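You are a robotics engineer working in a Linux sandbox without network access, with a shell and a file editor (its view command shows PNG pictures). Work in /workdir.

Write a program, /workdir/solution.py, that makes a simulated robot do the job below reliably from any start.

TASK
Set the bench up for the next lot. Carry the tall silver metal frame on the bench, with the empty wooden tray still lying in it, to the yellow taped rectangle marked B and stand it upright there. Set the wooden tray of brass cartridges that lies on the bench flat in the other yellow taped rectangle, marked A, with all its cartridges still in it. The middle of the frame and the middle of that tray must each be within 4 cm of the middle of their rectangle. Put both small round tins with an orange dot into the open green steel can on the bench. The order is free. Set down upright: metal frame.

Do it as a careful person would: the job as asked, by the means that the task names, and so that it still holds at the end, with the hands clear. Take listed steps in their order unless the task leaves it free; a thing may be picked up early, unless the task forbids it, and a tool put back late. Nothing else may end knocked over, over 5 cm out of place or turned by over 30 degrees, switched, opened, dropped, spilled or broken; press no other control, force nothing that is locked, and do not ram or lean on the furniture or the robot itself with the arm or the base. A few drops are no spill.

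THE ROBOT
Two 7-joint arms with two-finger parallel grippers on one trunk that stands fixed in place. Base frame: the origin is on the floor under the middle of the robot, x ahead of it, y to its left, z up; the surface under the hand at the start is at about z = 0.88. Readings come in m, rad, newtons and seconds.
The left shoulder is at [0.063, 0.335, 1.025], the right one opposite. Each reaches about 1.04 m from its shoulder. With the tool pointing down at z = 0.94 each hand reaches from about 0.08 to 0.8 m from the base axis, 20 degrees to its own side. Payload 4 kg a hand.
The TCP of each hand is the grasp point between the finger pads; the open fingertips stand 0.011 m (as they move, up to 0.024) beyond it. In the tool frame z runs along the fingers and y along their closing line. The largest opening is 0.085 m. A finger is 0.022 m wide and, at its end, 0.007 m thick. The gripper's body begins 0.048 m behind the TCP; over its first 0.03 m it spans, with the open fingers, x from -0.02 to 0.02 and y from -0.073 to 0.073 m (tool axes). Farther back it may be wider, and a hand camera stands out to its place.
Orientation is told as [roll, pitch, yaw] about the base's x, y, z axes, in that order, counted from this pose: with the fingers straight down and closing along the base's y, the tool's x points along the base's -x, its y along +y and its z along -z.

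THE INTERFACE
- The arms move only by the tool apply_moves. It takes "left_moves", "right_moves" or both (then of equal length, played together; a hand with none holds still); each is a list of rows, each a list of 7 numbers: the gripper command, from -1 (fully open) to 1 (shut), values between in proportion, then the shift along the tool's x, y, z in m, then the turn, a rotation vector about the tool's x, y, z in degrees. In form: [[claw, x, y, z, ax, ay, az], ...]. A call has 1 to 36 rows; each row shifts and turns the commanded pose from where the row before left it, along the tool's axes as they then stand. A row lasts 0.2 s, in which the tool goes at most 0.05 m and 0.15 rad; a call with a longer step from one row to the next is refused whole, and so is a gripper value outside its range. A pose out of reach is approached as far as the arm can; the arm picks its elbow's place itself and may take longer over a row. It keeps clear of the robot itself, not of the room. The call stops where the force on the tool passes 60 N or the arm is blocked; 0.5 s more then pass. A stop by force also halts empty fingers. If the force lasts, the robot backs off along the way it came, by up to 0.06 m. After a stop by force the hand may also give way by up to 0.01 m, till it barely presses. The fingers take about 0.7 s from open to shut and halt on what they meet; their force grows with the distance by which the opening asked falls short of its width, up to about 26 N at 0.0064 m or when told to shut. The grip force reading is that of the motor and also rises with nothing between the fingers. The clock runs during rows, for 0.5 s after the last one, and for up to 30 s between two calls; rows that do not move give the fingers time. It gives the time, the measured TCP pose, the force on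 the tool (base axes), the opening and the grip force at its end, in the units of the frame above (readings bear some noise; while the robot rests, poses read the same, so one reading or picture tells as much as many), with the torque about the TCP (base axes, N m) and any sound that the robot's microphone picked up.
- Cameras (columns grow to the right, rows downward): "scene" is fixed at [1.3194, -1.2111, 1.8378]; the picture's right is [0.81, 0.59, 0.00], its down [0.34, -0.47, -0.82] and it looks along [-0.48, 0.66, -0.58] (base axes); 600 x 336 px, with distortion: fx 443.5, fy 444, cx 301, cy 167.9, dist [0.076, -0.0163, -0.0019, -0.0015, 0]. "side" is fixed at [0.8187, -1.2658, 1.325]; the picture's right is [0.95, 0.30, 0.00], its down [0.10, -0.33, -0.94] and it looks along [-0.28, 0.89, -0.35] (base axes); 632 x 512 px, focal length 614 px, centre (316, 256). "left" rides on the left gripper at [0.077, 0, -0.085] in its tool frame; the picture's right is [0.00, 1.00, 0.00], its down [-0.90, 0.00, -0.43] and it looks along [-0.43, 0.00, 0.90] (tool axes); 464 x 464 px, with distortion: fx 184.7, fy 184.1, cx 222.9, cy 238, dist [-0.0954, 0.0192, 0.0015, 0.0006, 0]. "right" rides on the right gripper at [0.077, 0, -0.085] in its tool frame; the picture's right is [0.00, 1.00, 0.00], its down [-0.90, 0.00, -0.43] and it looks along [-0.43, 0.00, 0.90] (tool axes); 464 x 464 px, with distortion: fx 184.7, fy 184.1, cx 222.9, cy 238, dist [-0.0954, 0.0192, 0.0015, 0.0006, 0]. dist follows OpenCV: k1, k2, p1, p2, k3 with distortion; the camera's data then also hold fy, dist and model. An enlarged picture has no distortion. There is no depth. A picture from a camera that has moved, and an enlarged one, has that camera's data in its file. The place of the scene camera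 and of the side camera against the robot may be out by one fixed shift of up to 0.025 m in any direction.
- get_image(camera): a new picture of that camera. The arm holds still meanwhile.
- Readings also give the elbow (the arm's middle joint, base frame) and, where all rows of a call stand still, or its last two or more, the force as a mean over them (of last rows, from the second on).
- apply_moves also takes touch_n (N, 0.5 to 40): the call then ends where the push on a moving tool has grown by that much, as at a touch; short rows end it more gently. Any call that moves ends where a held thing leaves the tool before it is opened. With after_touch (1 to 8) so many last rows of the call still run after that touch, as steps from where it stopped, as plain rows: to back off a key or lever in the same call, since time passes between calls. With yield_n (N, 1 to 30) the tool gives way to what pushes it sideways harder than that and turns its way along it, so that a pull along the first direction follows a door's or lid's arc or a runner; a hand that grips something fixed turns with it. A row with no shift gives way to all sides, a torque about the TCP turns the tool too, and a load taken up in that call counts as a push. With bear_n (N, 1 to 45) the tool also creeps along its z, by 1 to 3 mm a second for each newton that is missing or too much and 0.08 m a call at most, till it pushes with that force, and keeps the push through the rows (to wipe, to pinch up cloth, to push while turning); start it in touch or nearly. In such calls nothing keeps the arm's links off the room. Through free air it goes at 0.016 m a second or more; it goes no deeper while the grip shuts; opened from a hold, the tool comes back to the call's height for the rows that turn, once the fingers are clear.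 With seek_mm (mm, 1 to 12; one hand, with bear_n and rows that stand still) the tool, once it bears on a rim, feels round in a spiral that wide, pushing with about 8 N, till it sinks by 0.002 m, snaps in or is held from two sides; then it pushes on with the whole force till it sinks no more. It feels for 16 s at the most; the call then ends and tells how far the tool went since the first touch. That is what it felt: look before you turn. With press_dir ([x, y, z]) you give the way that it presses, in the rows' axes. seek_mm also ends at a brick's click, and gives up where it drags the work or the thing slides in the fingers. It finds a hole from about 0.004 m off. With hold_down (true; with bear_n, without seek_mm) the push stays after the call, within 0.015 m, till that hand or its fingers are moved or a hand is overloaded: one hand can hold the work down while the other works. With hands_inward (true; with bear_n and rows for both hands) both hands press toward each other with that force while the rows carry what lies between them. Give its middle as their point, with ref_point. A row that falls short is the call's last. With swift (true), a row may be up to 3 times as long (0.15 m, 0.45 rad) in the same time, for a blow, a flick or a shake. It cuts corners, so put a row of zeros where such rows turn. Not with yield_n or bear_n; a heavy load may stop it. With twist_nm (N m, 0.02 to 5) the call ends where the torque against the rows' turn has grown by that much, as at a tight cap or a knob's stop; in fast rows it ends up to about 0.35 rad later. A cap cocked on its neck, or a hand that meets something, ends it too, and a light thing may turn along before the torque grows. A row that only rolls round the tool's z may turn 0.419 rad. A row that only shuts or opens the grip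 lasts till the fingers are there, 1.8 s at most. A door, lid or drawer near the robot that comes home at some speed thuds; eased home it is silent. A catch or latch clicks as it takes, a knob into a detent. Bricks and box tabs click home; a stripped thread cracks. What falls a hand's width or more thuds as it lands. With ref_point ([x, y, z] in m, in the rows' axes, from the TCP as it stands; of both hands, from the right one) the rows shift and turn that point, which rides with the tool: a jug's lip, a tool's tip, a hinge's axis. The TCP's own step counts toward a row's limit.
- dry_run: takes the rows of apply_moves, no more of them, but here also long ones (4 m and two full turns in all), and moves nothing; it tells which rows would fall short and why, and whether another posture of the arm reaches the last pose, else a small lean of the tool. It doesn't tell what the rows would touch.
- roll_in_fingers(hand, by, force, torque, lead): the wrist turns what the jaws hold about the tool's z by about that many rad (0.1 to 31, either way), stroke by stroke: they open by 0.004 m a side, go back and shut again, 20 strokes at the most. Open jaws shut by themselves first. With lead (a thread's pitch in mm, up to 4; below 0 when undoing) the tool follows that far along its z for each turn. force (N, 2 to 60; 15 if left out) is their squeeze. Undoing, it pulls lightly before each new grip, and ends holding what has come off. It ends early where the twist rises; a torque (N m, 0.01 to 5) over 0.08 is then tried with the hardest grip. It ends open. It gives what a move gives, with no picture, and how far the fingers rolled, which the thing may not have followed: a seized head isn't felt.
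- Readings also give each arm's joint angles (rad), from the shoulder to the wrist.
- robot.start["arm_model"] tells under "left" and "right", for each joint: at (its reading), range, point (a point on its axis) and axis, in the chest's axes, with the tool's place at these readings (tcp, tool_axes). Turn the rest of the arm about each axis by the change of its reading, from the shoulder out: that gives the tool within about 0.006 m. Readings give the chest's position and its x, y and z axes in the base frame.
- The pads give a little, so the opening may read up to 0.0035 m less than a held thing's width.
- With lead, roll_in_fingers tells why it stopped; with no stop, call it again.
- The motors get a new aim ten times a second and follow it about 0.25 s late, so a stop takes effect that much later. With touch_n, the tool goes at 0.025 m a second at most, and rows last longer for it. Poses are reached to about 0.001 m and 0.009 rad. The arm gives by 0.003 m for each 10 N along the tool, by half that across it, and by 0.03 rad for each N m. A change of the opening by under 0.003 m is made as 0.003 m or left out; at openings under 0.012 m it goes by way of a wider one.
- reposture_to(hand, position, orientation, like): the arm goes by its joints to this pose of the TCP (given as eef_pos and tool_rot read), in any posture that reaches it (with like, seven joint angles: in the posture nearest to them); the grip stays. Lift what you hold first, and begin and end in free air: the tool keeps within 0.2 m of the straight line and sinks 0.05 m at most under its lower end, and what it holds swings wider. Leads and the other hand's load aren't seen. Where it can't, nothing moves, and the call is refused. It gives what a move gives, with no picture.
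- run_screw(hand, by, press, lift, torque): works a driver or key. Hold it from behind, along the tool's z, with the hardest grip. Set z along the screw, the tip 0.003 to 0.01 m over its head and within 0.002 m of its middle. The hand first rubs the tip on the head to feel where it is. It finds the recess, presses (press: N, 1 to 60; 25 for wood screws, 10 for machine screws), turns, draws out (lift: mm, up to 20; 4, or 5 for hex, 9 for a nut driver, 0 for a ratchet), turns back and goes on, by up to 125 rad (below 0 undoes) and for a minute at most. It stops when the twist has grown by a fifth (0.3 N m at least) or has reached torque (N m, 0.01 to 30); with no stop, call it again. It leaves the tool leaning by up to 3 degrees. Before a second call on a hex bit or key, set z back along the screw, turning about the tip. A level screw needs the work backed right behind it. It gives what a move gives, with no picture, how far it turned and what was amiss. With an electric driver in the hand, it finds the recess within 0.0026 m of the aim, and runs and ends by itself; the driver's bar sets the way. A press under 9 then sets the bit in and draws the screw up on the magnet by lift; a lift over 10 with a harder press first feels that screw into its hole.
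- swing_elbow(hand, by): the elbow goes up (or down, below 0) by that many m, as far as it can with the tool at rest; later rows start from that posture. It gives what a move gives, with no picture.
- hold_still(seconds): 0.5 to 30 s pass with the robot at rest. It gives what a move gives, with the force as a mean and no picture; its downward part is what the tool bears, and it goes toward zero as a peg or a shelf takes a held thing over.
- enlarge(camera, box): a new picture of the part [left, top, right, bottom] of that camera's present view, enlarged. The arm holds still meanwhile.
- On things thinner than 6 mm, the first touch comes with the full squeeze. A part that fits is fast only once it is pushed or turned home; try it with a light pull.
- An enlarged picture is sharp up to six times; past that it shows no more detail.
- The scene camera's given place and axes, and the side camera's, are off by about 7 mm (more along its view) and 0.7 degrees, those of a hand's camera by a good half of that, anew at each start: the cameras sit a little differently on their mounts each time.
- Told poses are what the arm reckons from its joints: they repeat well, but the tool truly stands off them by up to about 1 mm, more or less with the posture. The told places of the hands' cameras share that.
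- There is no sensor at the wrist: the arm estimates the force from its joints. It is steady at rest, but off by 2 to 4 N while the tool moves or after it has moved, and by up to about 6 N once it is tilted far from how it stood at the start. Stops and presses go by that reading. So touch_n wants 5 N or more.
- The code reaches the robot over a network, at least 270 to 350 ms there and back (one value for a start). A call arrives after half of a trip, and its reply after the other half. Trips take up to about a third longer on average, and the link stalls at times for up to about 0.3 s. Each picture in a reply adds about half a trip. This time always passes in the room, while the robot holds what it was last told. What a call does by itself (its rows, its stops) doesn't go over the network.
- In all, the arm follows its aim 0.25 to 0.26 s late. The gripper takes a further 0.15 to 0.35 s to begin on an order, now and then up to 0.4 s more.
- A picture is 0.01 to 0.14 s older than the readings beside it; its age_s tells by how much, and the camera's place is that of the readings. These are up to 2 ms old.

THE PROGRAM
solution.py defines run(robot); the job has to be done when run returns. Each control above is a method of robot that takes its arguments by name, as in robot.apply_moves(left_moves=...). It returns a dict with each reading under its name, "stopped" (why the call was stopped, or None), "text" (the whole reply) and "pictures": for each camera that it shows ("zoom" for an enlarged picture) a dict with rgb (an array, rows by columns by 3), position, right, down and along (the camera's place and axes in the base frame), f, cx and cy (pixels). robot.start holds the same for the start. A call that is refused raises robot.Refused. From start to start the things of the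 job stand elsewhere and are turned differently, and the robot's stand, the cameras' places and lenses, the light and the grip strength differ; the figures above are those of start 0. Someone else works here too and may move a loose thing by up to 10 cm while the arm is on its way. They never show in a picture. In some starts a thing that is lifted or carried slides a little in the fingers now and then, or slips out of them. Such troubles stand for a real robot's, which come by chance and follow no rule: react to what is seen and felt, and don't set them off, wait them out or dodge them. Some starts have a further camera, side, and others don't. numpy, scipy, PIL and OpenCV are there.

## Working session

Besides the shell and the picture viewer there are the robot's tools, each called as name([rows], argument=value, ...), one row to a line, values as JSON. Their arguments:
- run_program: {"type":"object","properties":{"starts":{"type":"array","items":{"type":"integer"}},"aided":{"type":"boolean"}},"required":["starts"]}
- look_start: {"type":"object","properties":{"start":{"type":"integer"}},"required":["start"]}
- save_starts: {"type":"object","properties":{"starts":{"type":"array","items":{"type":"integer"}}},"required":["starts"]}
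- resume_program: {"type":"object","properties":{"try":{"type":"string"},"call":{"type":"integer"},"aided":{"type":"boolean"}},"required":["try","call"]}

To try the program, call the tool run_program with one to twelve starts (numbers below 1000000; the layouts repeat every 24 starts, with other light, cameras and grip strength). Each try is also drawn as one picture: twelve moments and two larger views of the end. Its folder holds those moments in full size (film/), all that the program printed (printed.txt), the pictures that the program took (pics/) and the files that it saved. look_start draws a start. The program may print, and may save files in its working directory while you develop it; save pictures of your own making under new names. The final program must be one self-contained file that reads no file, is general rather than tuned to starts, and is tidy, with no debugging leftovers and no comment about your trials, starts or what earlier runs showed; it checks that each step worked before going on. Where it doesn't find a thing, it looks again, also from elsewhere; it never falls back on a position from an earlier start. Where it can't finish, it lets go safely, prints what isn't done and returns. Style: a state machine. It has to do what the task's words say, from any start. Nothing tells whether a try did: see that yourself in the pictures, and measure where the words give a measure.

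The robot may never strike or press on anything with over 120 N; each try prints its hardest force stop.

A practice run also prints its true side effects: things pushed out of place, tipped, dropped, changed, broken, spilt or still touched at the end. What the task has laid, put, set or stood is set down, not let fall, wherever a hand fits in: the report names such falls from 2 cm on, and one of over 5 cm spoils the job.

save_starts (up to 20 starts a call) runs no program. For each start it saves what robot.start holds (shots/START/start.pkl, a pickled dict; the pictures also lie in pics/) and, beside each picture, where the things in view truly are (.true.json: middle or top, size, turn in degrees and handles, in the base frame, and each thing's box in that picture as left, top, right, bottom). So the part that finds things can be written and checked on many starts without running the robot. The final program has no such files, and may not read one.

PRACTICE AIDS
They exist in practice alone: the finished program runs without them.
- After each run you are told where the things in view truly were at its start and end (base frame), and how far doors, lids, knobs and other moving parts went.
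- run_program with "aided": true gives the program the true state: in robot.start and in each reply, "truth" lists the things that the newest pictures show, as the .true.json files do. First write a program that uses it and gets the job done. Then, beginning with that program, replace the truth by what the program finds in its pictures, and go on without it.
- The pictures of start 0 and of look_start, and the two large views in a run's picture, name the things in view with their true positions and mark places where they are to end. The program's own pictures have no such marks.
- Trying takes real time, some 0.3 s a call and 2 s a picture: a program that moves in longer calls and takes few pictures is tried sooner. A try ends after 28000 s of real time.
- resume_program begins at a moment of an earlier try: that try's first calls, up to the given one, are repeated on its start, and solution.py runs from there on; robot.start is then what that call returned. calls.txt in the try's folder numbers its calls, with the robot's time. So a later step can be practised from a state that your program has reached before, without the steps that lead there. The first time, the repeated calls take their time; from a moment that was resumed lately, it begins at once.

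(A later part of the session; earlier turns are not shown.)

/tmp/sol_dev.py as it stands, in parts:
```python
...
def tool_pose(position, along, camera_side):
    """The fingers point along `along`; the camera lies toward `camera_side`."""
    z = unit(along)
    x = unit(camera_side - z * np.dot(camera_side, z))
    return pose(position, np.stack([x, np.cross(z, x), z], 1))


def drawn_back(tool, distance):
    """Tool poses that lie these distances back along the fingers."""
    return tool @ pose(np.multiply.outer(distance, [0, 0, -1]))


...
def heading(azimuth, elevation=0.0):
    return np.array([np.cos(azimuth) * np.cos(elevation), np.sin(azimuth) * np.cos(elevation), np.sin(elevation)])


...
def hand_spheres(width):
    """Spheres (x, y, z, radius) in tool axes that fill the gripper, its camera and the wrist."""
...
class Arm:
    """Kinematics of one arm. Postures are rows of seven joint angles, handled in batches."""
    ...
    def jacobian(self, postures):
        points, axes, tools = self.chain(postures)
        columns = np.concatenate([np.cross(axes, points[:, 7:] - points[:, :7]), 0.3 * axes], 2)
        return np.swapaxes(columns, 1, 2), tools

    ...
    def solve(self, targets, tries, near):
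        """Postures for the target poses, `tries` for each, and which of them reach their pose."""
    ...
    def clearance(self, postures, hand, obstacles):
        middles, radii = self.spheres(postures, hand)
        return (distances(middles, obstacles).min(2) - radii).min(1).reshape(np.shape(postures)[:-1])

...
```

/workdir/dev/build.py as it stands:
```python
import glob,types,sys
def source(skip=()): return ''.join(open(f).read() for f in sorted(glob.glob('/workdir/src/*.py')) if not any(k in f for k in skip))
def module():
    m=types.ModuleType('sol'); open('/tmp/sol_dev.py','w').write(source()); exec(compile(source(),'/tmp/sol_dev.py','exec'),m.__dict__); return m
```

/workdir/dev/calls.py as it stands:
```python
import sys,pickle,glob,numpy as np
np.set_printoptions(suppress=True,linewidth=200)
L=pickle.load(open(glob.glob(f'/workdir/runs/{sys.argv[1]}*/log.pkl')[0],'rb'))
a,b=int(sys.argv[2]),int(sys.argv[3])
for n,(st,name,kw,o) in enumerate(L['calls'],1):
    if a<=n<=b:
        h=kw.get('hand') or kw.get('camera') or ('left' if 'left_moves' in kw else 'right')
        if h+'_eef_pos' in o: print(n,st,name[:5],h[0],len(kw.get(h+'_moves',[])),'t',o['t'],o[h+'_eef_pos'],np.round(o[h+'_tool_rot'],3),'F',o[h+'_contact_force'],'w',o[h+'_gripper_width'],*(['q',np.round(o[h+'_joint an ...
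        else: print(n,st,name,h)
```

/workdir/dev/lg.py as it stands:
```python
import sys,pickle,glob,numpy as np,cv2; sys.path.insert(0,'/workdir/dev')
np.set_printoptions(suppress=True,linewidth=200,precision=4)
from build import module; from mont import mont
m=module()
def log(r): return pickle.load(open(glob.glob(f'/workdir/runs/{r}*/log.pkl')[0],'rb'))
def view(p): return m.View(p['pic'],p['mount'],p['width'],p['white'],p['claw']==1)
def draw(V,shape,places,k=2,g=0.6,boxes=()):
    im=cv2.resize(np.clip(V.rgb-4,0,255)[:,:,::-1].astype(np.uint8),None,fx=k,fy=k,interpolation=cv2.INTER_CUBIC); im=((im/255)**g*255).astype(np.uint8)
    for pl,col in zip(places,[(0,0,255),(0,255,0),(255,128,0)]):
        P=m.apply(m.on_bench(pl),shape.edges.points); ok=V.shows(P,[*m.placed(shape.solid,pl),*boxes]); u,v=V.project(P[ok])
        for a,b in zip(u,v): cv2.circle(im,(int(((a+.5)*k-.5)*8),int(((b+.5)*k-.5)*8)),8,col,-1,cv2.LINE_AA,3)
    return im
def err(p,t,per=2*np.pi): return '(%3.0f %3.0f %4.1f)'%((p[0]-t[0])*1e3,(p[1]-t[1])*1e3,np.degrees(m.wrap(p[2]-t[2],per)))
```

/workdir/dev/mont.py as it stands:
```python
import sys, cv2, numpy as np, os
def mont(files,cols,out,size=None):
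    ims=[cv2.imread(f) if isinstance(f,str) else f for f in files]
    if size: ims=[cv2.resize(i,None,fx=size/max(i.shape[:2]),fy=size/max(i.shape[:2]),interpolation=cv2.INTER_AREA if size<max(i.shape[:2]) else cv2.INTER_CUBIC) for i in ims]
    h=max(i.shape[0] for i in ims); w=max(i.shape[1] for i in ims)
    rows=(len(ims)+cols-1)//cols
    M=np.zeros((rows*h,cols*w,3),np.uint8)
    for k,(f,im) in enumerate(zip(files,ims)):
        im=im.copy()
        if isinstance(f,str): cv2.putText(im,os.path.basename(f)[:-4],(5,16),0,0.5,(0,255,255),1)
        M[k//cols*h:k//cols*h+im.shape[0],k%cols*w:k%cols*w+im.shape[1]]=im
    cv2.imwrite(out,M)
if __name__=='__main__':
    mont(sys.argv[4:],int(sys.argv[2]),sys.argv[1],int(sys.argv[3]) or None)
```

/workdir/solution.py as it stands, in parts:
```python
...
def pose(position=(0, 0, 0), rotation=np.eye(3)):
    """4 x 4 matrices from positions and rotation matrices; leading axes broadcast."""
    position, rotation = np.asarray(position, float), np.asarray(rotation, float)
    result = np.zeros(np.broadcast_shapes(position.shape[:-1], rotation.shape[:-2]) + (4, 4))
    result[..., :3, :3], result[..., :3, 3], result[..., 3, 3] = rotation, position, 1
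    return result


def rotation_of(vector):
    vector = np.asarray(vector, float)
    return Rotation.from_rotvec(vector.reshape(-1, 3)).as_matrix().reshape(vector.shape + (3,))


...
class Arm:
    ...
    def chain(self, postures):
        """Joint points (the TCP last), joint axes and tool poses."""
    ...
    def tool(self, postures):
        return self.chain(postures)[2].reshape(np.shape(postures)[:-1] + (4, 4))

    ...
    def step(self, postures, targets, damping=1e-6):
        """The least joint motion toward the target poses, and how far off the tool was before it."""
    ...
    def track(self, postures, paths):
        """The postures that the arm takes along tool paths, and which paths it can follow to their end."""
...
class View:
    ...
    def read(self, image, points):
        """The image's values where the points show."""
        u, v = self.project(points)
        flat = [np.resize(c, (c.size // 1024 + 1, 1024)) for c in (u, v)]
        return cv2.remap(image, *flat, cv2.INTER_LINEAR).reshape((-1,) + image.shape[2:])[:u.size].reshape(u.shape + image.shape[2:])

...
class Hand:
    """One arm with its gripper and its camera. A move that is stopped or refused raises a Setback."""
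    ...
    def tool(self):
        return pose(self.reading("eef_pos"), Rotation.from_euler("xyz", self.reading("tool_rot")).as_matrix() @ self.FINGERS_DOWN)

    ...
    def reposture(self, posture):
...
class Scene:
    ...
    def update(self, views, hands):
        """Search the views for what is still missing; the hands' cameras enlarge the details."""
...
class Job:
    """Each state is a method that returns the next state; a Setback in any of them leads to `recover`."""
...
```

```bash
cd /workdir; python3 dev/calls.py 012 22 33 q | cut -c1-210;  python3 dev/calls.py 012 70 100 q | cut -c1-230; sed -n 72,82p runs/012_start1/calls.txt; python3 - <<'E'
import sys; sys.path.insert(0,'/workdir/dev')
from lg import *
L=log('012')
for n,(st,name,kw,o) in enumerate(L['calls'],1):
    if name=='reposture_to':
        d=np.abs(np.array(o[kw['hand']+'_joint angles'])-kw['like']).max()
        if d>0.03: print(n,st,'%.2f'%d,end='; ')
E
```

```text
22 grasp get_image left
23 grasp apply l 4 t 52.9 [0.4764, 0.3142, 0.9023] [ 0.002  0.    -2.876] F [1.2, -0.2, 1.6] w 0.0725 q [-0.06  0.43 -0.14  1.83  0.07  0.89 -0.37] 
24 grasp get_image left
25 grasp apply l 1 t 55.4 [0.4767, 0.314, 0.9024] [ 0.002  0.002 -2.876] F [1.3, -0.1, 2.0] w 0.052 q [-0.06  0.43 -0.14  1.83  0.07  0.89 -0.37] 
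26 bring_tin apply l 8 t 57.9 [0.4763, 0.3144, 1.0128] [ 0.002  0.002 -2.876] F [0.2, 1.5, 0.8] w 0.052 q [-0.07  0.3  -0.14  1.62  0.04  1.23 -0.34] 
27 bring_tin repos l 0 t 63.5 [0.6128, 0.3396, 1.1445] [-0.185  0.131  2.934] F [0.6, 2.0, 0.0] w 0.052 q [0.2  0.48 0.26 0.95 0.03 1.56 0.22] 
28 bring_tin repos l 0 t 66.4 [0.7827, 0.3005, 1.1291] [-0.143  0.473  2.311] F [0.7, 0.1, -0.6] w 0.052 q [-0.09  0.77 -0.06  0.56 -0.22  1.4   0.85] 
29 lower_tin get_image left
30 lower_tin apply l 13 t 77.4 [0.7443, 0.2934, 0.915] [0.131 0.236 2.452] F [0.4, 0.7, 1.2] w 0.0516 q [-0.08  0.97 -0.06  0.77 -0.21  1.33  0.8 ] 
31 lower_tin apply l 1 t 78.8 [0.7444, 0.2936, 0.9152] [0.131 0.236 2.452] F [0.4, 0.8, 1.6] w 0.0616 q [-0.08  0.97 -0.06  0.77 -0.21  1.33  0.8 ] 
32 lower_tin apply l 24 t 84.5 [0.7918, 0.2998, 1.1286] [-0.174  0.496  2.306] F [0.4, 0.4, 1.7] w 0.0616 q [-0.1   0.76 -0.09  0.6  -0.2   1.33  0.84] 
33 lower_tin get_image left
70 survey get_image left
71 survey get_image right
72 survey enlarge right
73 approach repos l 0 t 177.7 [0.32, 0.4019, 1.433] [ 0.004  0.653 -2.648] F [1.3, 2.0, 0.8] w 0.0852 q [-0.54 -0.26 -0.25  0.91  0.07  1.84 -0.18] 
74 approach repos l 0 t 180.1 [0.2532, 0.5178, 1.433] [ 0.003  0.653 -2.147] F [2.1, 1.8, 0.9] w 0.0852 q [-1.06 -0.26 -0.26  0.91  0.06  1.84 -0.17] 
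75 approach repos r 0 t 182.5 [0.4444, -0.0871, 1.3163] [-0.346  0.307 -2.787] F [0.2, -0.1, -1.3] w 0.0852 q [-0.16  0.28 -0.82  0.83 -0.06  1.74 -0.22] 
76 approach repos r 0 t 184.9 [0.4768, -0.0135, 1.3128] [-1.093  0.171 -2.636] F [-1.4, -1.3, -1.3] w 0.0852 q [-0.26  0.8  -1.33  0.74 -0.23  1.66 -0.23] 
77 survey repos l 0 t 187.6 [0.3201, 0.4014, 1.4331] [ 0.     0.656 -2.649] F [2.6, 3.1, 1.8] w 0.0852 q [-0.55 -0.26 -0.26  0.91  0.07  1.84 -0.18] 
78 survey repos l 0 t 190.0 [0.3222, 0.2682, 1.4335] [0.005 0.656 3.141] F [2.2, 2.9, 0.5] w 0.0852 q [-0.05 -0.26 -0.26  0.91  0.06  1.84 -0.18] 
79 survey repos r 0 t 192.4 [0.4431, -0.0884, 1.3189] [-0.349  0.311 -2.787] F [0.8, 1.6, -1.3] w 0.0852 q [-0.16  0.27 -0.81  0.83 -0.08  1.75 -0.21] 
80 survey repos r 0 t 194.8 [0.3228, -0.2685, 1.4333] [ 0.     0.655 -3.138] F [1.0, -0.3, -1.8] w 0.0852 q [-0.07 -0.26 -0.26  0.91  0.06  1.84 -0.17] 
81 survey get_image left
82 survey get_image right
83 survey enlarge right
84 approach repos l 0 t 202.9 [0.3193, 0.4013, 1.433] [ 0.007  0.655 -2.64 ] F [2.2, 0.9, 0.4] w 0.0852 q [-0.54 -0.26 -0.25  0.91  0.07  1.84 -0.18] 
85 approach repos l 0 t 205.2 [0.2537, 0.5179, 1.4327] [-0.003  0.656 -2.148] F [2.8, 2.6, 1.2] w 0.0852 q [-1.07 -0.26 -0.27  0.91  0.06  1.84 -0.17] 
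86 approach repos r 0 t 207.7 [0.446, -0.0892, 1.3166] [-0.344  0.312 -2.784] F [-0.8, -1.5, -0.6] w 0.0852 q [-0.16  0.27 -0.8   0.83 -0.07  1.74 -0.2 ] 
87 approach repos r 0 t 210.1 [0.4775, -0.0155, 1.3136] [-1.096  0.175 -2.644] F [0.3, 0.4, -1.0] w 0.0852 q [-0.27  0.8  -1.35  0.75 -0.22  1.64 -0.23] 
88 approach repos r 0 t 213.1 [0.5744, -0.0547, 1.1803] [-1.571  0.    -2.609] F [-0.8, 0.3, 1.5] w 0.0852 q [-0.19  1.13 -0.73  0.7  -0.89  1.84  0.11] 
89 grasp get_image right
90 grasp apply r 3 t 216.7 [0.5459, -0.0111, 1.181] [-1.569  0.002 -2.595] F [1.2, -1.3, 1.4] w 0.0852 q [-0.16  1.07 -0.74  0.86 -0.9   1.73  0.18] 
91 grasp get_image right
92 grasp apply r 4 t 220.8 [0.5146, 0.0406, 1.1808] [-1.569  0.002 -2.595] F [1.5, -1.5, 1.1] w 0.0852 q [-0.12  1.01 -0.76  1.   -0.92  1.6   0.24] 
93 grasp get_image right
94 grasp apply r 1 t 223.6 [0.5152, 0.0397, 1.1819] [-1.569  0.003 -2.604] F [1.6, -2.1, 3.4] w 0.0592 q [-0.13  1.01 -0.76  1.01 -0.92  1.59  0.24] 
95 carry_frame apply r 3 t 225.0 [0.5134, 0.0401, 1.1829] [-1.557 -0.001 -2.593] F [1.2, 1.3, -17.7] w 0.0588 q [-0.12  1.01 -0.77  1.   -0.91  1.6   0.22] 
96 carry_frame apply r 3 t 226.5 [0.5123, 0.0379, 1.1836] [-1.524 -0.007 -2.588] F [0.3, 0.8, -17.9] w 0.058 q [-0.13  1.   -0.78  0.98 -0.87  1.6   0.2 ] 
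97 carry_frame apply r 3 t 228.6 [0.5125, 0.0376, 1.1837] [-1.527 -0.004 -2.599] F [-0.2, -1.9, -9.5] w 0.0576 q [-0.14  1.   -0.8   1.   -0.86  1.58  0.2 ] stopped in row 3 (right hand): the arm was blocked; the comm
98 put_down apply r 5 t 231.0 [0.5168, 0.0287, 1.1819] [-1.568  0.    -2.597] F [-0.1, 3.7, 0.8] w 0.0569 q [-0.16  1.02 -0.81  1.   -0.88  1.6   0.22] 
99 put_down apply r 1 t 232.9 [0.5167, 0.0287, 1.1821] [-1.568  0.    -2.597] F [-0.6, -1.2, 0.4] w 0.0852 q [-0.16  1.03 -0.81  1.   -0.88  1.6   0.22] 
100 put_down apply r 8 t 235.5 [0.5749, -0.0686, 1.1818] [-1.559  0.    -2.597] F [-1.0, -0.5, -0.2] w 0.0852 q [-0.2   1.14 -0.78  0.66 -0.84  1.87  0.08] 
72 171.6 s enlarge
73 177.7 s reposture_to
74 180.1 s reposture_to
75 182.5 s reposture_to
76 184.9 s reposture_to
77 187.6 s reposture_to
78 190.0 s reposture_to
79 192.4 s reposture_to
80 194.8 s reposture_to
81 195.2 s get_image
82 195.7 s get_image
35 survey 0.05; 48 approach 0.07; 57 bring_tin 0.04; 58 bring_tin 0.07; 59 bring_tin 0.07; 66 survey 0.04; 76 approach 0.05; 88 approach 0.89; 104 survey 0.04; 112 approach 0.04; 
```

```bash
cd /workdir; grep -a -E "^(still|go|grip|repo)" runs/004_start1/printed.txt | tail -14 | cut -c1-260; echo; grep -a -E "^(still)" runs/005_start1/printed.txt | head -12 | cut -c1-260; python3 - <<'E'
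import sys; sys.path.insert(0,'/workdir/dev')
from lg import *
L=log('012')
for n in (76,87,88): print(n,np.round(L['calls'][n-1][2]['like'],2))
A={h:m.Arm(L['start'],h) for h in ('left','right')}
for n in (95,96,97):
    o=L['calls'][n-1][3]; q=np.array(o['right_joint angles']); J=A['right'].jacobian(q)[0][0]
    print(n,q,'tau',(J[:3].T@o['right_contact_force']).round(1),'M',o['right_moment'],'tau25',(J[2]*-25).round(1))
print(L['calls'][96][3]['text'])
E
```

```text
go t 44.1 left [0.5148, 0.0413, 1.178] [1.571, -0.004, -2.618] F [1.3, 1.3, 4.6] M [0.65, 0.42, -0.24] w 0.0852 0.0 q [2.213, -0.965, 1.489, 2.257, 0.41, -0.38, -0.983] el [0.2741, 0.5981, 1.269] STOP None
still t 46.7 left [0.5148, 0.0413, 1.178] [1.569, -0.004, -2.618] F [1.2, 1.2, 4.7] M [0.65, 0.43, -0.22] w 0.0852 0.1 q [2.211, -0.963, 1.489, 2.257, 0.41, -0.38, -0.983] el [0.2739, 0.597, 1.2701] STOP None
grip t 49.0 left [0.5142, 0.043, 1.1821] [1.574, 0.0, -2.614] F [-1.7, 3.7, 10.9] M [0.41, 0.26, -0.15] w 0.0576 21.0 q [2.204, -0.96, 1.478, 2.257, 0.408, -0.38, -0.984] el [0.271, 0.598, 1.2709] STOP None
still t 50.5 left [0.5139, 0.0435, 1.1821] [1.574, 0.0, -2.614] F [-2.4, 5.1, 10.5] M [0.39, 0.2, -0.47] w 0.0571 20.9 q [2.203, -0.96, 1.478, 2.258, 0.408, -0.38, -0.984] el [0.2699, 0.5991, 1.271] STOP None
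go t 52.4 left [0.5086, 0.0378, 1.185] [1.536, 0.0, -2.64] F [3.1, 1.5, -18.3] M [0.33, 0.06, -0.53] w 0.0564 19.2 q [2.19, -0.937, 1.442, 2.231, 0.386, -0.298, -1.0] el [0.264, 0.5969, 1.2788] STOP None
still t 53.9 left [0.5086, 0.0377, 1.185] [1.536, 0.0, -2.64] F [3.4, 1.6, -18.1] M [0.33, 0.09, -0.55] w 0.0564 20.0 q [2.19, -0.937, 1.442, 2.231, 0.386, -0.298, -1.0] el [0.264, 0.5969, 1.2788] STOP None
go t 61.9 left [0.5526, 0.0713, 1.1873] [1.478, 0.0, -1.559] F [3.8, 5.5, -15.4] M [0.15, 0.36, -0.63] w 0.0559 18.3 q [3.061, -0.693, 1.63, 2.142, -0.99, -1.78, -0.499] el [0.324, 0.339, 1.353] STOP stopped in row 22 (left hand): the arm was blocked; the comm
still t 63.3 left [0.5526, 0.0713, 1.1873] [1.478, 0.0, -1.559] F [3.7, 5.5, -15.3] M [0.12, 0.35, -0.59] w 0.0559 18.2 q [3.061, -0.693, 1.63, 2.142, -0.99, -1.78, -0.499] el [0.324, 0.339, 1.353] STOP None
go t 68.1 left [0.7989, 0.0728, 1.1893] [1.433, 0.0, -1.55] F [2.3, 4.7, -15.0] M [0.26, 0.74, -0.46] w 0.0559 18.7 q [3.007, -0.941, 1.817, 1.511, -0.745, -1.246, -0.126] el [0.3951, 0.362, 1.278] STOP None
still t 69.6 left [0.7989, 0.0727, 1.1892] [1.433, 0.0, -1.55] F [2.6, 4.6, -14.3] M [0.41, 0.79, -0.51] w 0.0559 18.6 q [3.005, -0.941, 1.815, 1.513, -0.745, -1.246, -0.126] el [0.3951, 0.362, 1.278] STOP None
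go t 71.6 left [0.8014, 0.0683, 1.1885] [1.465, -0.002, -1.559] F [1.0, 5.0, -13.2] M [0.33, 0.9, -0.66] w 0.0559 18.8 q [3.012, -0.96, 1.822, 1.52, -0.688, -1.253, -0.154] el [0.4002, 0.3612, 1.2711] STOP None
still t 73.0 left [0.8018, 0.0683, 1.1885] [1.465, -0.002, -1.559] F [0.7, 4.6, -13.0] M [0.17, 0.91, -0.67] w 0.0564 18.5 q [3.012, -0.962, 1.822, 1.518, -0.689, -1.251, -0.152] el [0.4002, 0.3612, 1.2711] STOP None
grip t 74.5 left [0.8002, 0.0678, 1.1984] [1.485, 0.002, -1.56] F [0.7, 4.0, 0.9] M [0.19, 0.5, -0.55] w 0.0852 0.1 q [3.012, -0.953, 1.822, 1.52, -0.675, -1.253, -0.154] el [0.398, 0.3611, 1.2741] STOP None
go t 76.9 left [0.6507, 0.0713, 1.1731] [1.48, 0.002, -1.561] F [3.5, 3.7, 1.7] M [0.01, 0.39, -0.43] w 0.0852 0.0 q [3.002, -0.826, 1.738, 1.972, -0.782, -1.6, -0.391] el [0.3639, 0.36, 1.3151] STOP None

still t 21.1 right [0.5152, 0.0421, 1.1917] [0.002, 0.491, -2.616] F [0.6, -1.8, -0.6] M [0.19, -0.09, 0.22] w 0.0852 0.2 q [0.606, 0.332, -0.206, 1.114, 0.201, 1.23, -0.281] el [0.175, -0.2569, 1.423] STOP None
still t 24.5 right [0.5157, 0.0411, 1.1921] [0.004, 0.492, -2.618] F [0.9, -3.4, -0.3] M [-0.09, 0.01, 0.43] w 0.064 23.2 q [0.607, 0.33, -0.204, 1.115, 0.204, 1.229, -0.283] el [0.174, -0.257, 1.4231] STOP None
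still t 28.5 right [0.5159, 0.0419, 1.2145] [0.005, 0.475, -2.617] F [1.4, -0.6, -24.8] M [0.0, 0.19, 0.13] w 0.064 22.3 q [0.616, 0.354, -0.204, 0.998, 0.202, 1.335, -0.269] el [0.182, -0.2509, 1.42] STOP None
still t 34.9 right [0.5159, 0.0419, 1.2145] [0.005, 0.475, -2.617] F [1.4, -0.6, -24.8] M [0.0, 0.2, 0.13] w 0.064 22.8 q [0.616, 0.356, -0.204, 0.998, 0.202, 1.337, -0.269] el [0.182, -0.2509, 1.42] STOP None
still t 39.6 right [0.5154, 0.0419, 1.2416] [0.005, 0.475, -2.617] F [0.9, 0.6, -25.7] M [-0.1, 0.01, -0.05] w 0.064 22.2 q [0.628, 0.375, -0.202, 0.878, 0.206, 1.435, -0.255] el [0.1871, -0.244, 1.4169] STOP None
still t 45.1 right [0.5152, -0.059, 1.241] [0.004, 0.476, -2.618] F [-1.2, 0.7, -25.0] M [-0.21, -0.21, -0.01] w 0.064 22.7 q [0.407, 0.208, -0.188, 1.112, 0.068, 1.351, -0.056] el [0.141, -0.3009, 1.4371] STOP None
still t 50.1 right [0.5145, 0.0419, 1.2411] [0.005, 0.475, -2.616] F [0.0, -0.7, -25.4] M [0.05, -0.16, 0.0] w 0.064 22.9 q [0.627, 0.374, -0.206, 0.881, 0.208, 1.435, -0.258] el [0.187, -0.245, 1.4169] STOP None
still t 55.6 right [0.5138, 0.0408, 1.1977] [0.005, 0.48, -2.616] F [1.6, 0.2, -16.6] M [-0.12, -0.08, 0.29] w 0.064 23.3 q [0.609, 0.337, -0.208, 1.08, 0.204, 1.269, -0.281] el [0.1762, -0.2559, 1.4221] STOP None
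still t 75.0 right [0.7015, -0.4914, 0.9124] [-0.004, -0.004, 2.147] F [-0.5, -0.4, -0.9] M [0.02, -0.13, 0.07] w 0.0304 0.1 q [-0.164, 0.981, 0.276, 0.717, -0.234, 1.464, -0.648] el [0.405, -0.3932, 1.257] STOP None
still t 78.1 right [0.702, -0.4913, 0.9132] [-0.004, -0.002, 2.147] F [2.3, -1.1, 0.0] M [0.19, -0.06, -0.09] w 0.004 19.9 q [-0.164, 0.981, 0.278, 0.716, -0.234, 1.464, -0.649] el [0.405, -0.3932, 1.257] STOP None
still t 81.5 right [0.7021, -0.4914, 0.9196] [-0.01, -0.004, 2.148] F [-2.3, -0.8, -10.7] M [0.24, -0.43, -0.06] w 0.0043 19.9 q [-0.169, 0.974, 0.274, 0.709, -0.237, 1.475, -0.646] el [0.4031, -0.3939, 1.26] STOP None
still t 85.8 right [0.7015, -0.4917, 0.9315] [0.002, -0.003, 2.149] F [-0.3, 0.0, -9.2] M [0.32, -0.33, 0.11] w 0.0056 21.6 q [-0.169, 0.977, 0.278, 0.661, -0.23, 1.525, -0.654] el [0.4041, -0.3941, 1.2582] STOP None
76 [-0.26  0.81 -1.38  0.74 -0.19  1.65 -0.25]
87 [-0.27  0.81 -1.38  0.75 -0.19  1.64 -0.24]
88 [-0.28  1.37 -1.62  0.7  -0.11  1.66 -0.19]
95 [-0.124  1.007 -0.768  1.    -0.906  1.595  0.225] tau [ 0.1  7.3  6.6  3.2  5.2 -1.7  0. ] M [0.57, 0.3, -0.09] tau25 [-0.  10.1  9.2  4.9  7.5 -1.7  0. ]
96 [-0.126  0.998 -0.775  0.983 -0.873  1.602  0.195] tau [ 0.3  7.2  6.5  3.5  5.4 -1.3  0. ] M [0.41, 0.57, -0.04] tau25 [-0.  10.1  9.1  5.   7.6 -1.6  0. ]
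97 [-0.138  1.    -0.798  0.998 -0.862  1.583  0.199] tau [-0.8  3.8  3.7  1.9  3.  -0.2  0. ] M [0.34, 0.19, -0.35] tau25 [-0.   9.9  9.2  5.   7.6 -1.6  0. ]
t: 228.6
left_eef_pos: [0.2539, 0.5175, 1.4329]
left_tool_rot: [-0.003, 0.656, -2.148]
left_contact_force: [2.4, 2.6, 0.2]
left_moment: [-0.29, 0.19, 0.13]
left_gripper_width: 0.0852
left_finger_force: 0.0
left_joint angles: [-1.068, -0.262, -0.267, 0.911, 0.063, 1.838, -0.169]
left_elbow: [0.002, 0.2359, 1.4309]
right_eef_pos: [0.5125, 0.0376, 1.1837]
right_tool_rot: [-1.527, -0.004, -2.599]
right_contact_force: [-0.2, -1.9, -9.5]
right_moment: [0.34, 0.19, -0.35]
right_gripper_width: 0.0576
right_finger_force: 19.2
right_joint angles: [-0.138, 1.0, -0.798, 0.998, -0.862, 1.583, 0.199]
right_elbow: [0.407, -0.3862, 1.2559]
right joints allow a turn about the tool's z of: [3.316, -3.665]
chest position: [0.0002, 0.0, 1.0247]
chest axes: [[1.0, 0.0, -0.0002], [0.0, 1.0, 0.0001], [0.0002, -0.0001, 1.0]]
stops so far: 1
stopped in row 3 (right hand): the arm was blocked; the commanded pose is now the measured one
```

```bash
cd /workdir; grep -a "metal frame" runs/004_start1/printed.txt | grep -a -o "'name': 'metal frame'[^}]*" | cut -c1-260; python3 - <<'E'
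import sys,re; sys.path.insert(0,'/workdir/dev')
from lg import *
L=log('012'); A={h:m.Arm(L['start'],h) for h in ('left','right')}
print(np.linalg.norm(np.diff(A['left'].points,axis=0),axis=1))
for f,h,ts in (('004','left',('46.7','53.9','63.3','69.6','73.0','76.9')),('005','right',('21.1','28.5'))):
  for l in open(f'runs/{f}_start1/printed.txt'):
    r=re.match(r'\w+ t (\S+) \w+ (\[.*?\]) (\[.*?\]) F (\[.*?\]) M (\[.*?\]).* q (\[.*?\])',l)
    if r and r[1] in ts:
        F,M,q=[np.array(eval(r[k])) for k in (4,5,6)]; J=A[h].jacobian(q)[0][0]
        print(r[1],'Fz',F[2],'tau',(J[:3].T@F+J[3:].T@M/0.3).round(1),'tau25',(J[2]*-25).round(1))
for n in (92,95,96,97):
    o=L['calls'][n-1][3]; q=np.array(o['right_joint angles']); J=A['right'].jacobian(q)[0][0]
    print(n,'tau',(J[:3].T@o['right_contact_force']+J[3:].T@o['right_moment']/0.3).round(1),'tau25',(J[2]*-25).round(1))
E
```

```text
'name': 'metal frame', 'centre': [0.507, 0.04, 1.048], 'size': [0.164, 0.132, 0.33], 'yaw': 29.0, 'tilt': 3, 'foot_top_z': [0.88, 1.216]
'name': 'metal frame', 'centre': [0.544, 0.07, 1.05], 'size': [0.164, 0.132, 0.33], 'yaw': 90.0, 'tilt': 5, 'foot_top_z': [0.88, 1.221]
'name': 'metal frame', 'centre': [0.783, 0.072, 1.053], 'size': [0.164, 0.132, 0.33], 'yaw': 90.0, 'tilt': 9, 'foot_top_z': [0.88, 1.226]
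[0.1285 0.2105 0.2105 0.2085 0.1059 0.1675 0.142 ]
46.7 Fz 4.7 tau [-0.7  0.2 -1.  -1.7  0.  -0.7 -0. ] tau25 [ 0.  -1.  10.8  8.1 -1.6  6.4  0. ]
53.9 Fz -18.1 tau [-1.2 -0.7  8.7  5.  -1.   4.7  0.1] tau25 [ 0.  -0.6 10.5  8.7 -1.2  6.5  0. ]
63.3 Fz -15.3 tau [-3.1 -8.2  4.7  3.2 -4.8  1.4  0.2] tau25 [  0.  -11.8   4.6   5.8  -6.6   3.7   0. ]
69.6 Fz -14.3 tau [ -3.6 -11.2   5.9   3.   -4.7  -0.3   0.5] tau25 [  0.  -17.4   6.9   7.1  -7.2   1.    0. ]
73.0 Fz -13.0 tau [ -2.9 -10.2   5.    3.1  -4.6  -0.    0.3] tau25 [  0.  -17.5   7.    7.   -7.2   1.1   0. ]
76.9 Fz 1.7 tau [-2.7 -0.   1.1 -1.3 -0.1 -0.7  0.1] tau25 [  0.  -13.7   6.    6.5  -7.1   2.9   0. ]
21.1 Fz -0.6 tau [-0.8  0.1  0.7  0.2  0.4  0.1  0.1] tau25 [-0.  14.7  0.5 11.3 -1.   3.5 -0. ]
28.5 Fz -24.8 tau [-0.7 14.9  1.  10.9 -0.7  3.4  0.1] tau25 [-0.  14.7  0.4 11.  -0.9  3.4 -0. ]
92 tau [-1.  -0.4  0.1 -0.7 -0.1  0.1  0.1] tau25 [-0.  10.2  9.2  4.8  7.5 -1.8  0. ]
95 tau [ 0.1  7.7  6.2  3.2  4.6 -1.7  0. ] tau25 [-0.  10.1  9.2  4.9  7.5 -1.7  0. ]
96 tau [ 0.2  7.9  6.2  3.8  4.7 -1.2 -0.3] tau25 [-0.  10.1  9.1  5.   7.6 -1.6  0. ]
97 tau [-1.1  4.   3.6  1.7  2.5 -0.5 -0. ] tau25 [-0.   9.9  9.2  5.   7.6 -1.6  0. ]
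```

```bash
cd /workdir; cat > dev/t_tau.py <<'E'
import sys; sys.path.insert(0,'/workdir/dev')
from lg import *
L=log('012'); A={h:m.Arm(L['start'],h) for h in ('left','right')}
H=m.hand_spheres(0.06)
def best(h,x,y,az):
    a=A[h]; T=m.drawn_back(m.tool_pose([x,y,1.198],m.heading(az),m.heading(az+np.pi/2)),0.005)
    q,ok=a.solve(T[None],150,np.zeros(7)); q=q[ok]
    if not len(q): return 9.9,None
    q=q[a.clearance(q,H,m.TRUNK+[m.BENCH_SLAB])>0.03]
    if not len(q): return 9.9,None
    J=a.jacobian(q)[0]; tau=np.abs(J[:,2,4:6]*25*1.016).max(1); k=tau.argmin(); return tau[k],q[k]
azs=np.arange(-60,91,15)
print(' '*16,azs)
for h in ('right','left'):
    for x,y in [(0.45,-0.2),(0.45,0.05),(0.55,-0.2),(0.55,0.05),(0.65,-0.1),(0.65,0.07),(0.75,0.02),(0.75,0.07),(0.8,0.02),(0.8,0.07),(0.8,0.12),(0.85,0.07)]:
        s=1 if h=='right' else -1
        print('%5s %.2f %5.2f '%(h,x,y),' '.join('%.1f'%best(h,x,y,np.radians(az*s))[0] for az in azs),flush=True)
E
OMP_NUM_THREADS=1 python3 dev/t_tau.py; python3 dev/mont.py v/a.png 3 464 $(ls runs/012_start1/pics/*right.png | tail -6 | head -3)
```

```text
                 [-60 -45 -30 -15   0  15  30  45  60  75  90]
right 0.45 -0.20  5.5 5.5 5.3 5.9 9.9 9.9 9.9 9.9 1.4 3.7 5.1
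right 0.45  0.05  9.9 9.9 6.3 5.9 5.5 5.6 5.8 5.3 4.3 1.7 2.0
right 0.55 -0.20  5.3 5.6 5.5 5.6 5.7 9.9 4.4 2.2 2.0 4.1 5.4
right 0.55  0.05  9.9 5.9 6.4 6.3 5.5 5.5 5.6 4.7 3.1 0.4 3.7
right 0.65 -0.10  6.1 5.3 5.7 5.4 5.2 5.3 4.8 2.8 0.9 3.9 5.5
right 0.65  0.07  9.9 9.9 5.6 5.4 5.2 5.3 5.2 4.2 1.7 2.2 4.7
right 0.75  0.02  9.9 9.9 5.7 2.9 5.0 3.5 4.4 2.6 1.0 4.1 6.8
right 0.75  0.07  9.9 9.9 6.8 3.8 4.8 2.9 4.4 2.9 0.5 3.8 6.8
right 0.80  0.02  9.9 9.9 6.4 3.2 0.8 3.4 4.0 1.8 2.0 5.1 9.9
right 0.80  0.07  9.9 9.9 9.9 4.1 0.8 2.6 4.1 2.1 1.6 4.9 9.9
right 0.80  0.12  9.9 9.9 9.9 5.5 2.0 1.8 3.8 2.3 1.4 4.8 9.9
right 0.85  0.07  9.9 9.9 9.9 4.8 1.3 2.3 3.5 1.1 2.9 9.9 9.9
 left 0.45 -0.20  9.9 9.9 6.3 5.9 6.8 5.3 5.4 5.3 4.7 3.4 0.7
 left 0.45  0.05  6.1 6.1 5.5 5.4 5.4 4.6 9.9 9.9 3.0 1.3 3.7
 left 0.55 -0.20  9.9 9.9 9.9 5.6 6.5 5.2 5.2 4.9 3.9 1.7 2.7
 left 0.55  0.05  5.6 6.2 6.1 5.4 5.5 5.5 5.4 4.3 1.7 2.0 4.4
 left 0.65 -0.10  9.9 9.9 6.2 6.0 5.0 5.2 4.9 4.2 1.9 1.8 4.6
 left 0.65  0.07  6.0 5.4 6.1 5.4 5.5 5.3 4.7 3.1 1.6 3.5 5.3
 left 0.75  0.02  9.9 7.2 5.0 2.2 1.6 4.0 4.4 2.3 1.6 4.4 6.7
 left 0.75  0.07  9.9 6.3 4.1 1.2 2.5 4.4 4.0 1.7 2.0 4.7 6.7
 left 0.80  0.02  9.9 9.9 5.4 2.7 1.3 3.8 3.8 1.5 2.4 5.3 9.9
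 left 0.80  0.07  9.9 7.2 4.5 1.4 2.3 4.2 3.7 0.9 2.9 5.6 9.9
 left 0.80  0.12  9.9 6.3 3.6 0.4 3.1 4.6 3.2 1.4 3.3 6.0 9.9
 left 0.85  0.07  9.9 9.9 5.1 1.9 1.9 4.0 3.0 1.2 3.7 7.1 9.9
```

View /workdir/v/a.png

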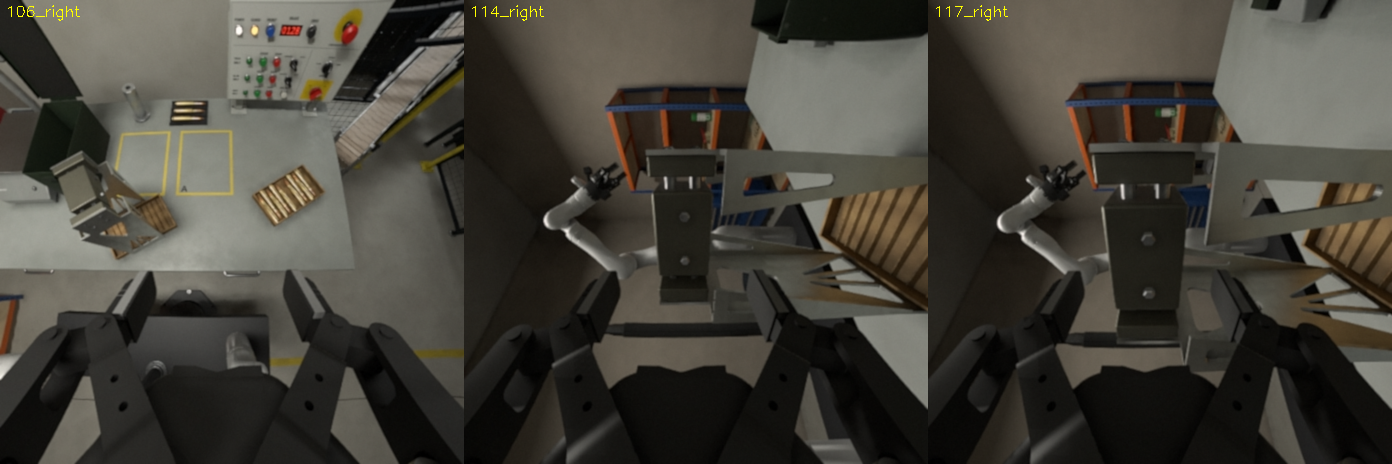

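```bash
cd /workdir; cat > dev/x_tail.py <<'E'


def run(robot):
    np.set_printoptions(suppress=True,precision=2,linewidth=200)
    import pickle
    start=dict(robot.start); 
    R=dict(robot.start); H={n:Hand(robot,R,n) for n in ('left','right')}
    S=np.array(Job.OVERLOOKS[0])
    for h in H.values(): h.reposture(S)
    H['left'].reposture(S+[-1,0,0,0,0,0,0])
    h=H['right']; a=h.arm
    T=tool_pose([0.6,-0.15,1.3],heading(1.0),heading(1.0-np.pi/2))
    q,ok=a.solve(T[None],200,S); q=q[ok]; q=q[(np.abs(q[:,2])<2.2)&(q[:,1]>0)]
    q=q[np.argmin(np.abs(q-S).sum(1))]
    def swivel(q,d):
        for _ in range(int(abs(d)/0.02)):
            n=np.linalg.svd(a.jacobian(q)[0])[2][0,6]; n*=np.sign(n[2])
            q=a.step(q[None]+np.sign(d)*0.02*n,T)[0][0]
        return q
    def go(q):
        el=a.chain(q)[0][0,3]
        try: h.reposture(q); print('want',q,'el',el,'got',h.posture,'d %.2f'%np.abs(h.posture-q).max(),'t',R['t'])
        except Setback as e: print('want',q,'el',el,e)
    for k in (0.33,0.66): go(S+(q-S)*k)
    go(q)
    for i in range(12):
        q=swivel(q,-0.25); 
        if a.chain(q)[0][0,3,2]<1.05: break
        go(q)
    for i in range(6):
        o=robot.swing_elbow(hand='right',by=-0.04); R.update(o); print('swing',h.posture,R['right_elbow'],o['stopped'],o['text'].splitlines()[-1][:100])
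        if R['right_elbow'][2]<1.1: break
E
python3 - <<'E'
import sys; sys.path.insert(0,'/workdir/dev')
from build import source
open('/workdir/solution.py','w').write(source()+open('/workdir/dev/x_tail.py').read())
from lg import *
L=log('012'); A={h:m.Arm(L['start'],h) for h in ('left','right')}; prev={}
for n,(st,name,kw,o) in enumerate(L['calls'],1):
    if name=='apply_moves' and len(kw.get('left_moves',kw.get('right_moves')))>3:
        h='left' if 'left_moves' in kw else 'right'; q=np.array(prev[h+'_joint angles']); T=A[h].tool(q); P=[]
        for r in kw[h+'_moves']: T=T@m.pose(r[1:4],m.rotation_of(np.radians(r[4:]))); P.append(T)
        w,_=A[h].track(q[None],np.array(P)[None]); print(n,st,'moved %.2f'%np.abs(w[0,-1]-q).max(),'diff',(np.array(o[h+'_joint angles'])-w[0,-1]).round(2))
    if 'left_eef_pos' in o: prev=o
E
```

```text
23 grasp moved 0.18 diff [ 0. -0.  0.  0. -0. -0.  0.]
26 bring_tin moved 0.33 diff [ 0.   -0.    0.01 -0.   -0.   -0.    0.  ]
30 lower_tin moved 0.20 diff [-0.    0.   -0.01 -0.    0.01 -0.   -0.  ]
32 lower_tin moved 0.21 diff [-0.    0.   -0.01 -0.    0.01  0.   -0.  ]
53 grasp moved 0.16 diff [ 0.  0.  0. -0. -0. -0.  0.]
56 bring_tin moved 0.30 diff [ 0.    0.    0.01 -0.   -0.01  0.    0.  ]
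61 lower_tin moved 0.24 diff [-0.    0.   -0.    0.    0.   -0.    0.01]
63 lower_tin moved 0.24 diff [ 0.01  0.    0.   -0.02 -0.01  0.02  0.02]
92 grasp moved 0.15 diff [ 0.    0.    0.   -0.01  0.    0.01 -0.  ]
98 put_down moved 0.03 diff [ 0.01 -0.    0.    0.    0.   -0.   -0.  ]
100 put_down moved 0.33 diff [ 0.   -0.    0.   -0.01  0.    0.01 -0.  ]
```

run_program(starts=[1], aided=true)

```text
start 1: the program ran to its end; ended at 58 s after 23 calls; force stops 0; side effects: none; picture: runs/013_start1/film.png
truly, at the start (base frame, m): metal frame middle [0.515, 0.041, 1.045], turned 30.0 degrees; taped spot B top [0.8, 0.07, 0.88], turned -90.0 degrees; part-filled wooden tray middle [0.643, -0.529, 0.893], turned -147.0 degrees; taped spot A top [0.8, -0.2, 0.88], turned -90.0 degrees; orange-dot desiccant tin middle [0.476, 0.313, 0.887], turned 11.0 degrees; lot 2208 steel can top [0.8, 0.31, 0.883], turned 90.0 degrees; orange-dot desiccant tin middle [0.555, 0.503, 0.887], turned 153.0 degrees; empty wooden tray middle [0.515, 0.041, 0.897], turned 30.0 degrees
truly, at the end (base frame, m): metal frame middle [0.515, 0.041, 1.045], turned 30.0 degrees; taped spot B top [0.8, 0.07, 0.88], turned -90.0 degrees; part-filled wooden tray middle [0.643, -0.529, 0.893], turned -147.0 degrees; taped spot A top [0.8, -0.2, 0.88], turned -90.0 degrees; orange-dot desiccant tin middle [0.476, 0.313, 0.887], turned 11.0 degrees; lot 2208 steel can top [0.8, 0.31, 0.883], turned 90.0 degrees; orange-dot desiccant tin middle [0.555, 0.503, 0.887], turned 153.0 degrees
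2  1.48 -1.11  1.42  0.26] d 0.12 t 27.1
want [-0.39  0.24 -0.22  1.77 -1.7   1.2   0.48] el [ 0.15 -0.37  1.43] got [-0.37  0.24 -0.19  1.77 -1.7   1.2   0.47] d 0.03 t 29.9
want [-0.53  0.26 -0.4   1.77 -1.67  1.15  0.48] el [ 0.15 -0.39  1.43] got [-0.52  0.26 -0.39  1.77 -1.67  1.15  0.48] d 0.01 t 31.3
want [-0.67  0.29 -0.58  1.76 -1.64  1.09  0.49] el [ 0.15 -0.41  1.43] got [-0.62  0.28 -0.52  1.76 -1.65  1.11  0.49] d 0.06 t 32.9
want [-0.8   0.32 -0.76  1.76 -1.6   1.02  0.49] el [ 0.14 -0.43  1.43] got [-0.78  0.31 -0.73  1.76 -1.61  1.03  0.49] d 0.03 t 34.4
want [-0.91  0.37 -0.94  1.76 -1.55  0.94  0.5 ] el [ 0.14 -0.45  1.42] got [-0.9   0.36 -0.91  1.76 -1.56  0.95  0.49] d 0.03 t 35.9
want [-1.01  0.44 -1.12  1.76 -1.49  0.84  0.49] el [ 0.15 -0.48  1.41] got [-0.99  0.43 -1.09  1.76 -1.5   0.85  0.49] d 0.03 t 37.5
want [-1.07  0.53 -1.28  1.75 -1.41  0.72  0.48] el [ 0.15 -0.52  1.39] got [-1.06  0.51 -1.25  1.75 -1.42  0.74  0.48] d 0.03 t 39.1
want [-1.1   0.62 -1.42  1.75 -1.31  0.59  0.44] el [ 0.16 -0.55  1.37] got [-1.1   0.61 -1.41  1.75 -1.31  0.6   0.44] d 0.01 t 40.5
want [-1.11  0.71 -1.53  1.75 -1.17  0.48  0.37] el [ 0.17 -0.58  1.35] got [-1.11  0.7  -1.52  1.75 -1.18  0.48  0.37] d 0.01 t 42.0
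want [-1.1   0.79 -1.62  1.75 -1.02  0.38  0.26] el [ 0.18 -0.6   1.33] got [-1.1   0.79 -1.61  1.75 -1.02  0.38  0.26] d 0.00 t 43.5
want [-1.09  0.85 -1.68  1.75 -0.85  0.32  0.13] el [ 0.19 -0.61  1.31] got [-1.09  0.85 -1.68  1.75 -0.84  0.32  0.12] d 0.01 t 45.1
want [-1.08  0.89 -1.73  1.75 -0.68  0.27 -0.02] el [ 0.2  -0.62  1.29] got [-1.08  0.89 -1.73  1.75 -0.66  0.27 -0.03] d 0.02 t 46.7
want [-1.07  0.93 -1.76  1.75 -0.5   0.25 -0.17] el [ 0.21 -0.63  1.28] got [-1.08  0.92 -1.76  1.75 -0.53  0.25 -0.14] d 0.03 t 48.4
swing [-1.04  1.02 -1.86  1.75  0.17  0.22 -0.77] [0.229, -0.6439, 1.2481] None chest axes: [[1.0, 0.0, 0.0], [0.0, 1.0, 0.0], [0.0, 0.0, 1.0]]
swing [-0.99  1.13 -1.98  1.75  0.8   0.29 -1.34] [0.256, -0.6539, 1.209] None chest axes: [[1.0, 0.0, 0.0], [0.0, 1.0, 0.0], [0.0, 0.0, 1.0]]
swing [-0.93  1.23 -2.09  1.75  1.13  0.41 -1.6 ] [0.284, -0.6549, 1.171] None chest axes: [[1.0, 0.0, 0.0], [0.0, 1.0, 0.0], [0.0, 0.0, 1.0]]
swing [-0.85  1.33 -2.21  1.76  1.35  0.56 -1.73] [0.316, -0.6469, 1.1299] None chest axes: [[1.0, 0.0, 0.0], [0.0, 1.0, 0.0], [0.0, 0.0, 1.0]]
swing [-0.78  1.41 -2.33  1.76  1.48  0.71 -1.78] [0.345, -0.632, 1.0962] None chest axes: [[1.0, 0.0, 0.0], [0.0, 1.0, 0.0], [0.0, 0.0, 1.0]]
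```

```bash
cd /workdir; cat > dev/x_tail.py <<'E'


def run(robot):
    np.set_printoptions(suppress=True,precision=2,linewidth=200)
    R=dict(robot.start); H={n:Hand(robot,R,n) for n in ('left','right')}
    S=np.array(Job.OVERLOOKS[0])
    for h in H.values(): h.reposture(S)
    H['left'].reposture(S+[-1,0,0,0,0,0,0])
    h=H['right']; a=h.arm
    q0=np.array([-0.27,0.81,-1.38,0.75,-0.19,1.64,-0.24]); q=np.array([-0.28,1.37,-1.62,0.7,-0.11,1.66,-0.19])
    q0[0]-=0.3; q[0]-=0.3
    T=a.tool(q)
    def swivel(q,d):
        for _ in range(int(abs(d)/0.02)):
            n=np.linalg.svd(a.jacobian(q)[0])[2][0,6]; n*=np.sign(n[2])
            q=a.step(q[None]+np.sign(d)*0.02*n,T)[0][0]
        return q
    def go(q,show=True):
        P=a.chain(q)[0][0]
        try: h.reposture(q); s='d %.2f elz %.3f'%(np.abs(h.posture-q).max(),R['right_elbow'][2])
        except Setback as e: s='REFUSED'
        if show: print('q2,3',q[1:3],'el %.3f tcp %.3f'%(P[3,2],P[7,2]),s)
    go((S+q0)/2,False); go(q0,False)
    for d in (-0.4,-0.2,0,0,0.2,0.4,0.6,0.8):
        go(swivel(q,d)); go(q0,False)
    print('small steps')
    for t in np.linspace(0,1,6)[1:]: go(q0+t*(q-q0))
E
python3 - <<'E'
import sys; sys.path.insert(0,'/workdir/dev')
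from build import source
open('/workdir/solution.py','w').write(source()+open('/workdir/dev/x_tail.py').read())
E
```

```text
(no output)
```

run_program(starts=[1], aided=true)

```text
start 1: the program ran to its end; ended at 75 s after 26 calls; force stops 0; side effects: none; picture: runs/014_start1/film.png
truly, at the start (base frame, m): metal frame middle [0.515, 0.041, 1.045], turned 30.0 degrees; taped spot B top [0.8, 0.07, 0.88], turned -90.0 degrees; part-filled wooden tray middle [0.643, -0.529, 0.893], turned -147.0 degrees; taped spot A top [0.8, -0.2, 0.88], turned -90.0 degrees; orange-dot desiccant tin middle [0.476, 0.313, 0.887], turned 11.0 degrees; lot 2208 steel can top [0.8, 0.31, 0.883], turned 90.0 degrees; orange-dot desiccant tin middle [0.555, 0.503, 0.887], turned 153.0 degrees; empty wooden tray middle [0.515, 0.041, 0.897], turned 30.0 degrees
truly, at the end (base frame, m): metal frame middle [0.515, 0.041, 1.045], turned 30.0 degrees; taped spot B top [0.8, 0.07, 0.88], turned -90.0 degrees; part-filled wooden tray middle [0.643, -0.529, 0.893], turned -147.0 degrees; taped spot A top [0.8, -0.2, 0.88], turned -90.0 degrees; orange-dot desiccant tin middle [0.476, 0.313, 0.887], turned 11.0 degrees; lot 2208 steel can top [0.8, 0.31, 0.883], turned 90.0 degrees; orange-dot desiccant tin middle [0.555, 0.503, 0.887], turned 153.0 degrees; brass cartridge middle [0.596, -0.457, 0.893], turned -54.0 degrees; brass cartridge middle [0.584, -0.439, 0.893], turned -54.0 degrees; brass cartridge middle [0.619, -0.493, 0.893], turned -54.0 degrees; brass cartridge middle [0.608, -0.475, 0.893], turned -54.0 degrees; empty wooden tray middle [0.515, 0.041, 0.897], turned 30.0 degrees; brass cartridge middle [0.631, -0.511, 0.893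], turned -54.0 degrees; reset button middle [1.029, -0.413, 1.198], slid to -0.0 (shut 0.0, open 0.004); brass cartridge middle [0.655, -0.547, 0.893], turned -54.0 degrees; brass cartridge middle [0.666, -0.565, 0.893], turned -54.0 degrees
truly, parts that move: reset button slides from 0 (shut) to 4 (open) mm: -0 at the start, -0 to -0 on the way, -0 at the end
q2,3 [ 1.45 -1.89] el 1.081 tcp 1.179 d 1.06 elz 1.200
q2,3 [ 1.41 -1.76] el 1.098 tcp 1.179 d 0.92 elz 1.201
q2,3 [ 1.37 -1.62] el 1.115 tcp 1.179 d 0.78 elz 1.201
q2,3 [ 1.37 -1.62] el 1.115 tcp 1.179 d 0.78 elz 1.200
q2,3 [ 1.33 -1.48] el 1.132 tcp 1.179 d 0.64 elz 1.201
q2,3 [ 1.29 -1.34] el 1.149 tcp 1.179 d 0.03 elz 1.152
q2,3 [ 1.24 -1.21] el 1.165 tcp 1.179 d 0.03 elz 1.168
q2,3 [ 1.21 -1.06] el 1.180 tcp 1.179 d 0.02 elz 1.181
small steps
q2,3 [ 0.92 -1.43] el 1.284 tcp 1.290 d 0.06 elz 1.291
q2,3 [ 1.03 -1.48] el 1.245 tcp 1.265 d 0.04 elz 1.250
q2,3 [ 1.15 -1.52] el 1.204 tcp 1.239 d 0.05 elz 1.210
q2,3 [ 1.26 -1.57] el 1.160 tcp 1.210 d 0.13 elz 1.177
q2,3 [ 1.37 -1.62] el 1.115 tcp 1.179 d 0.22 elz 1.142
```

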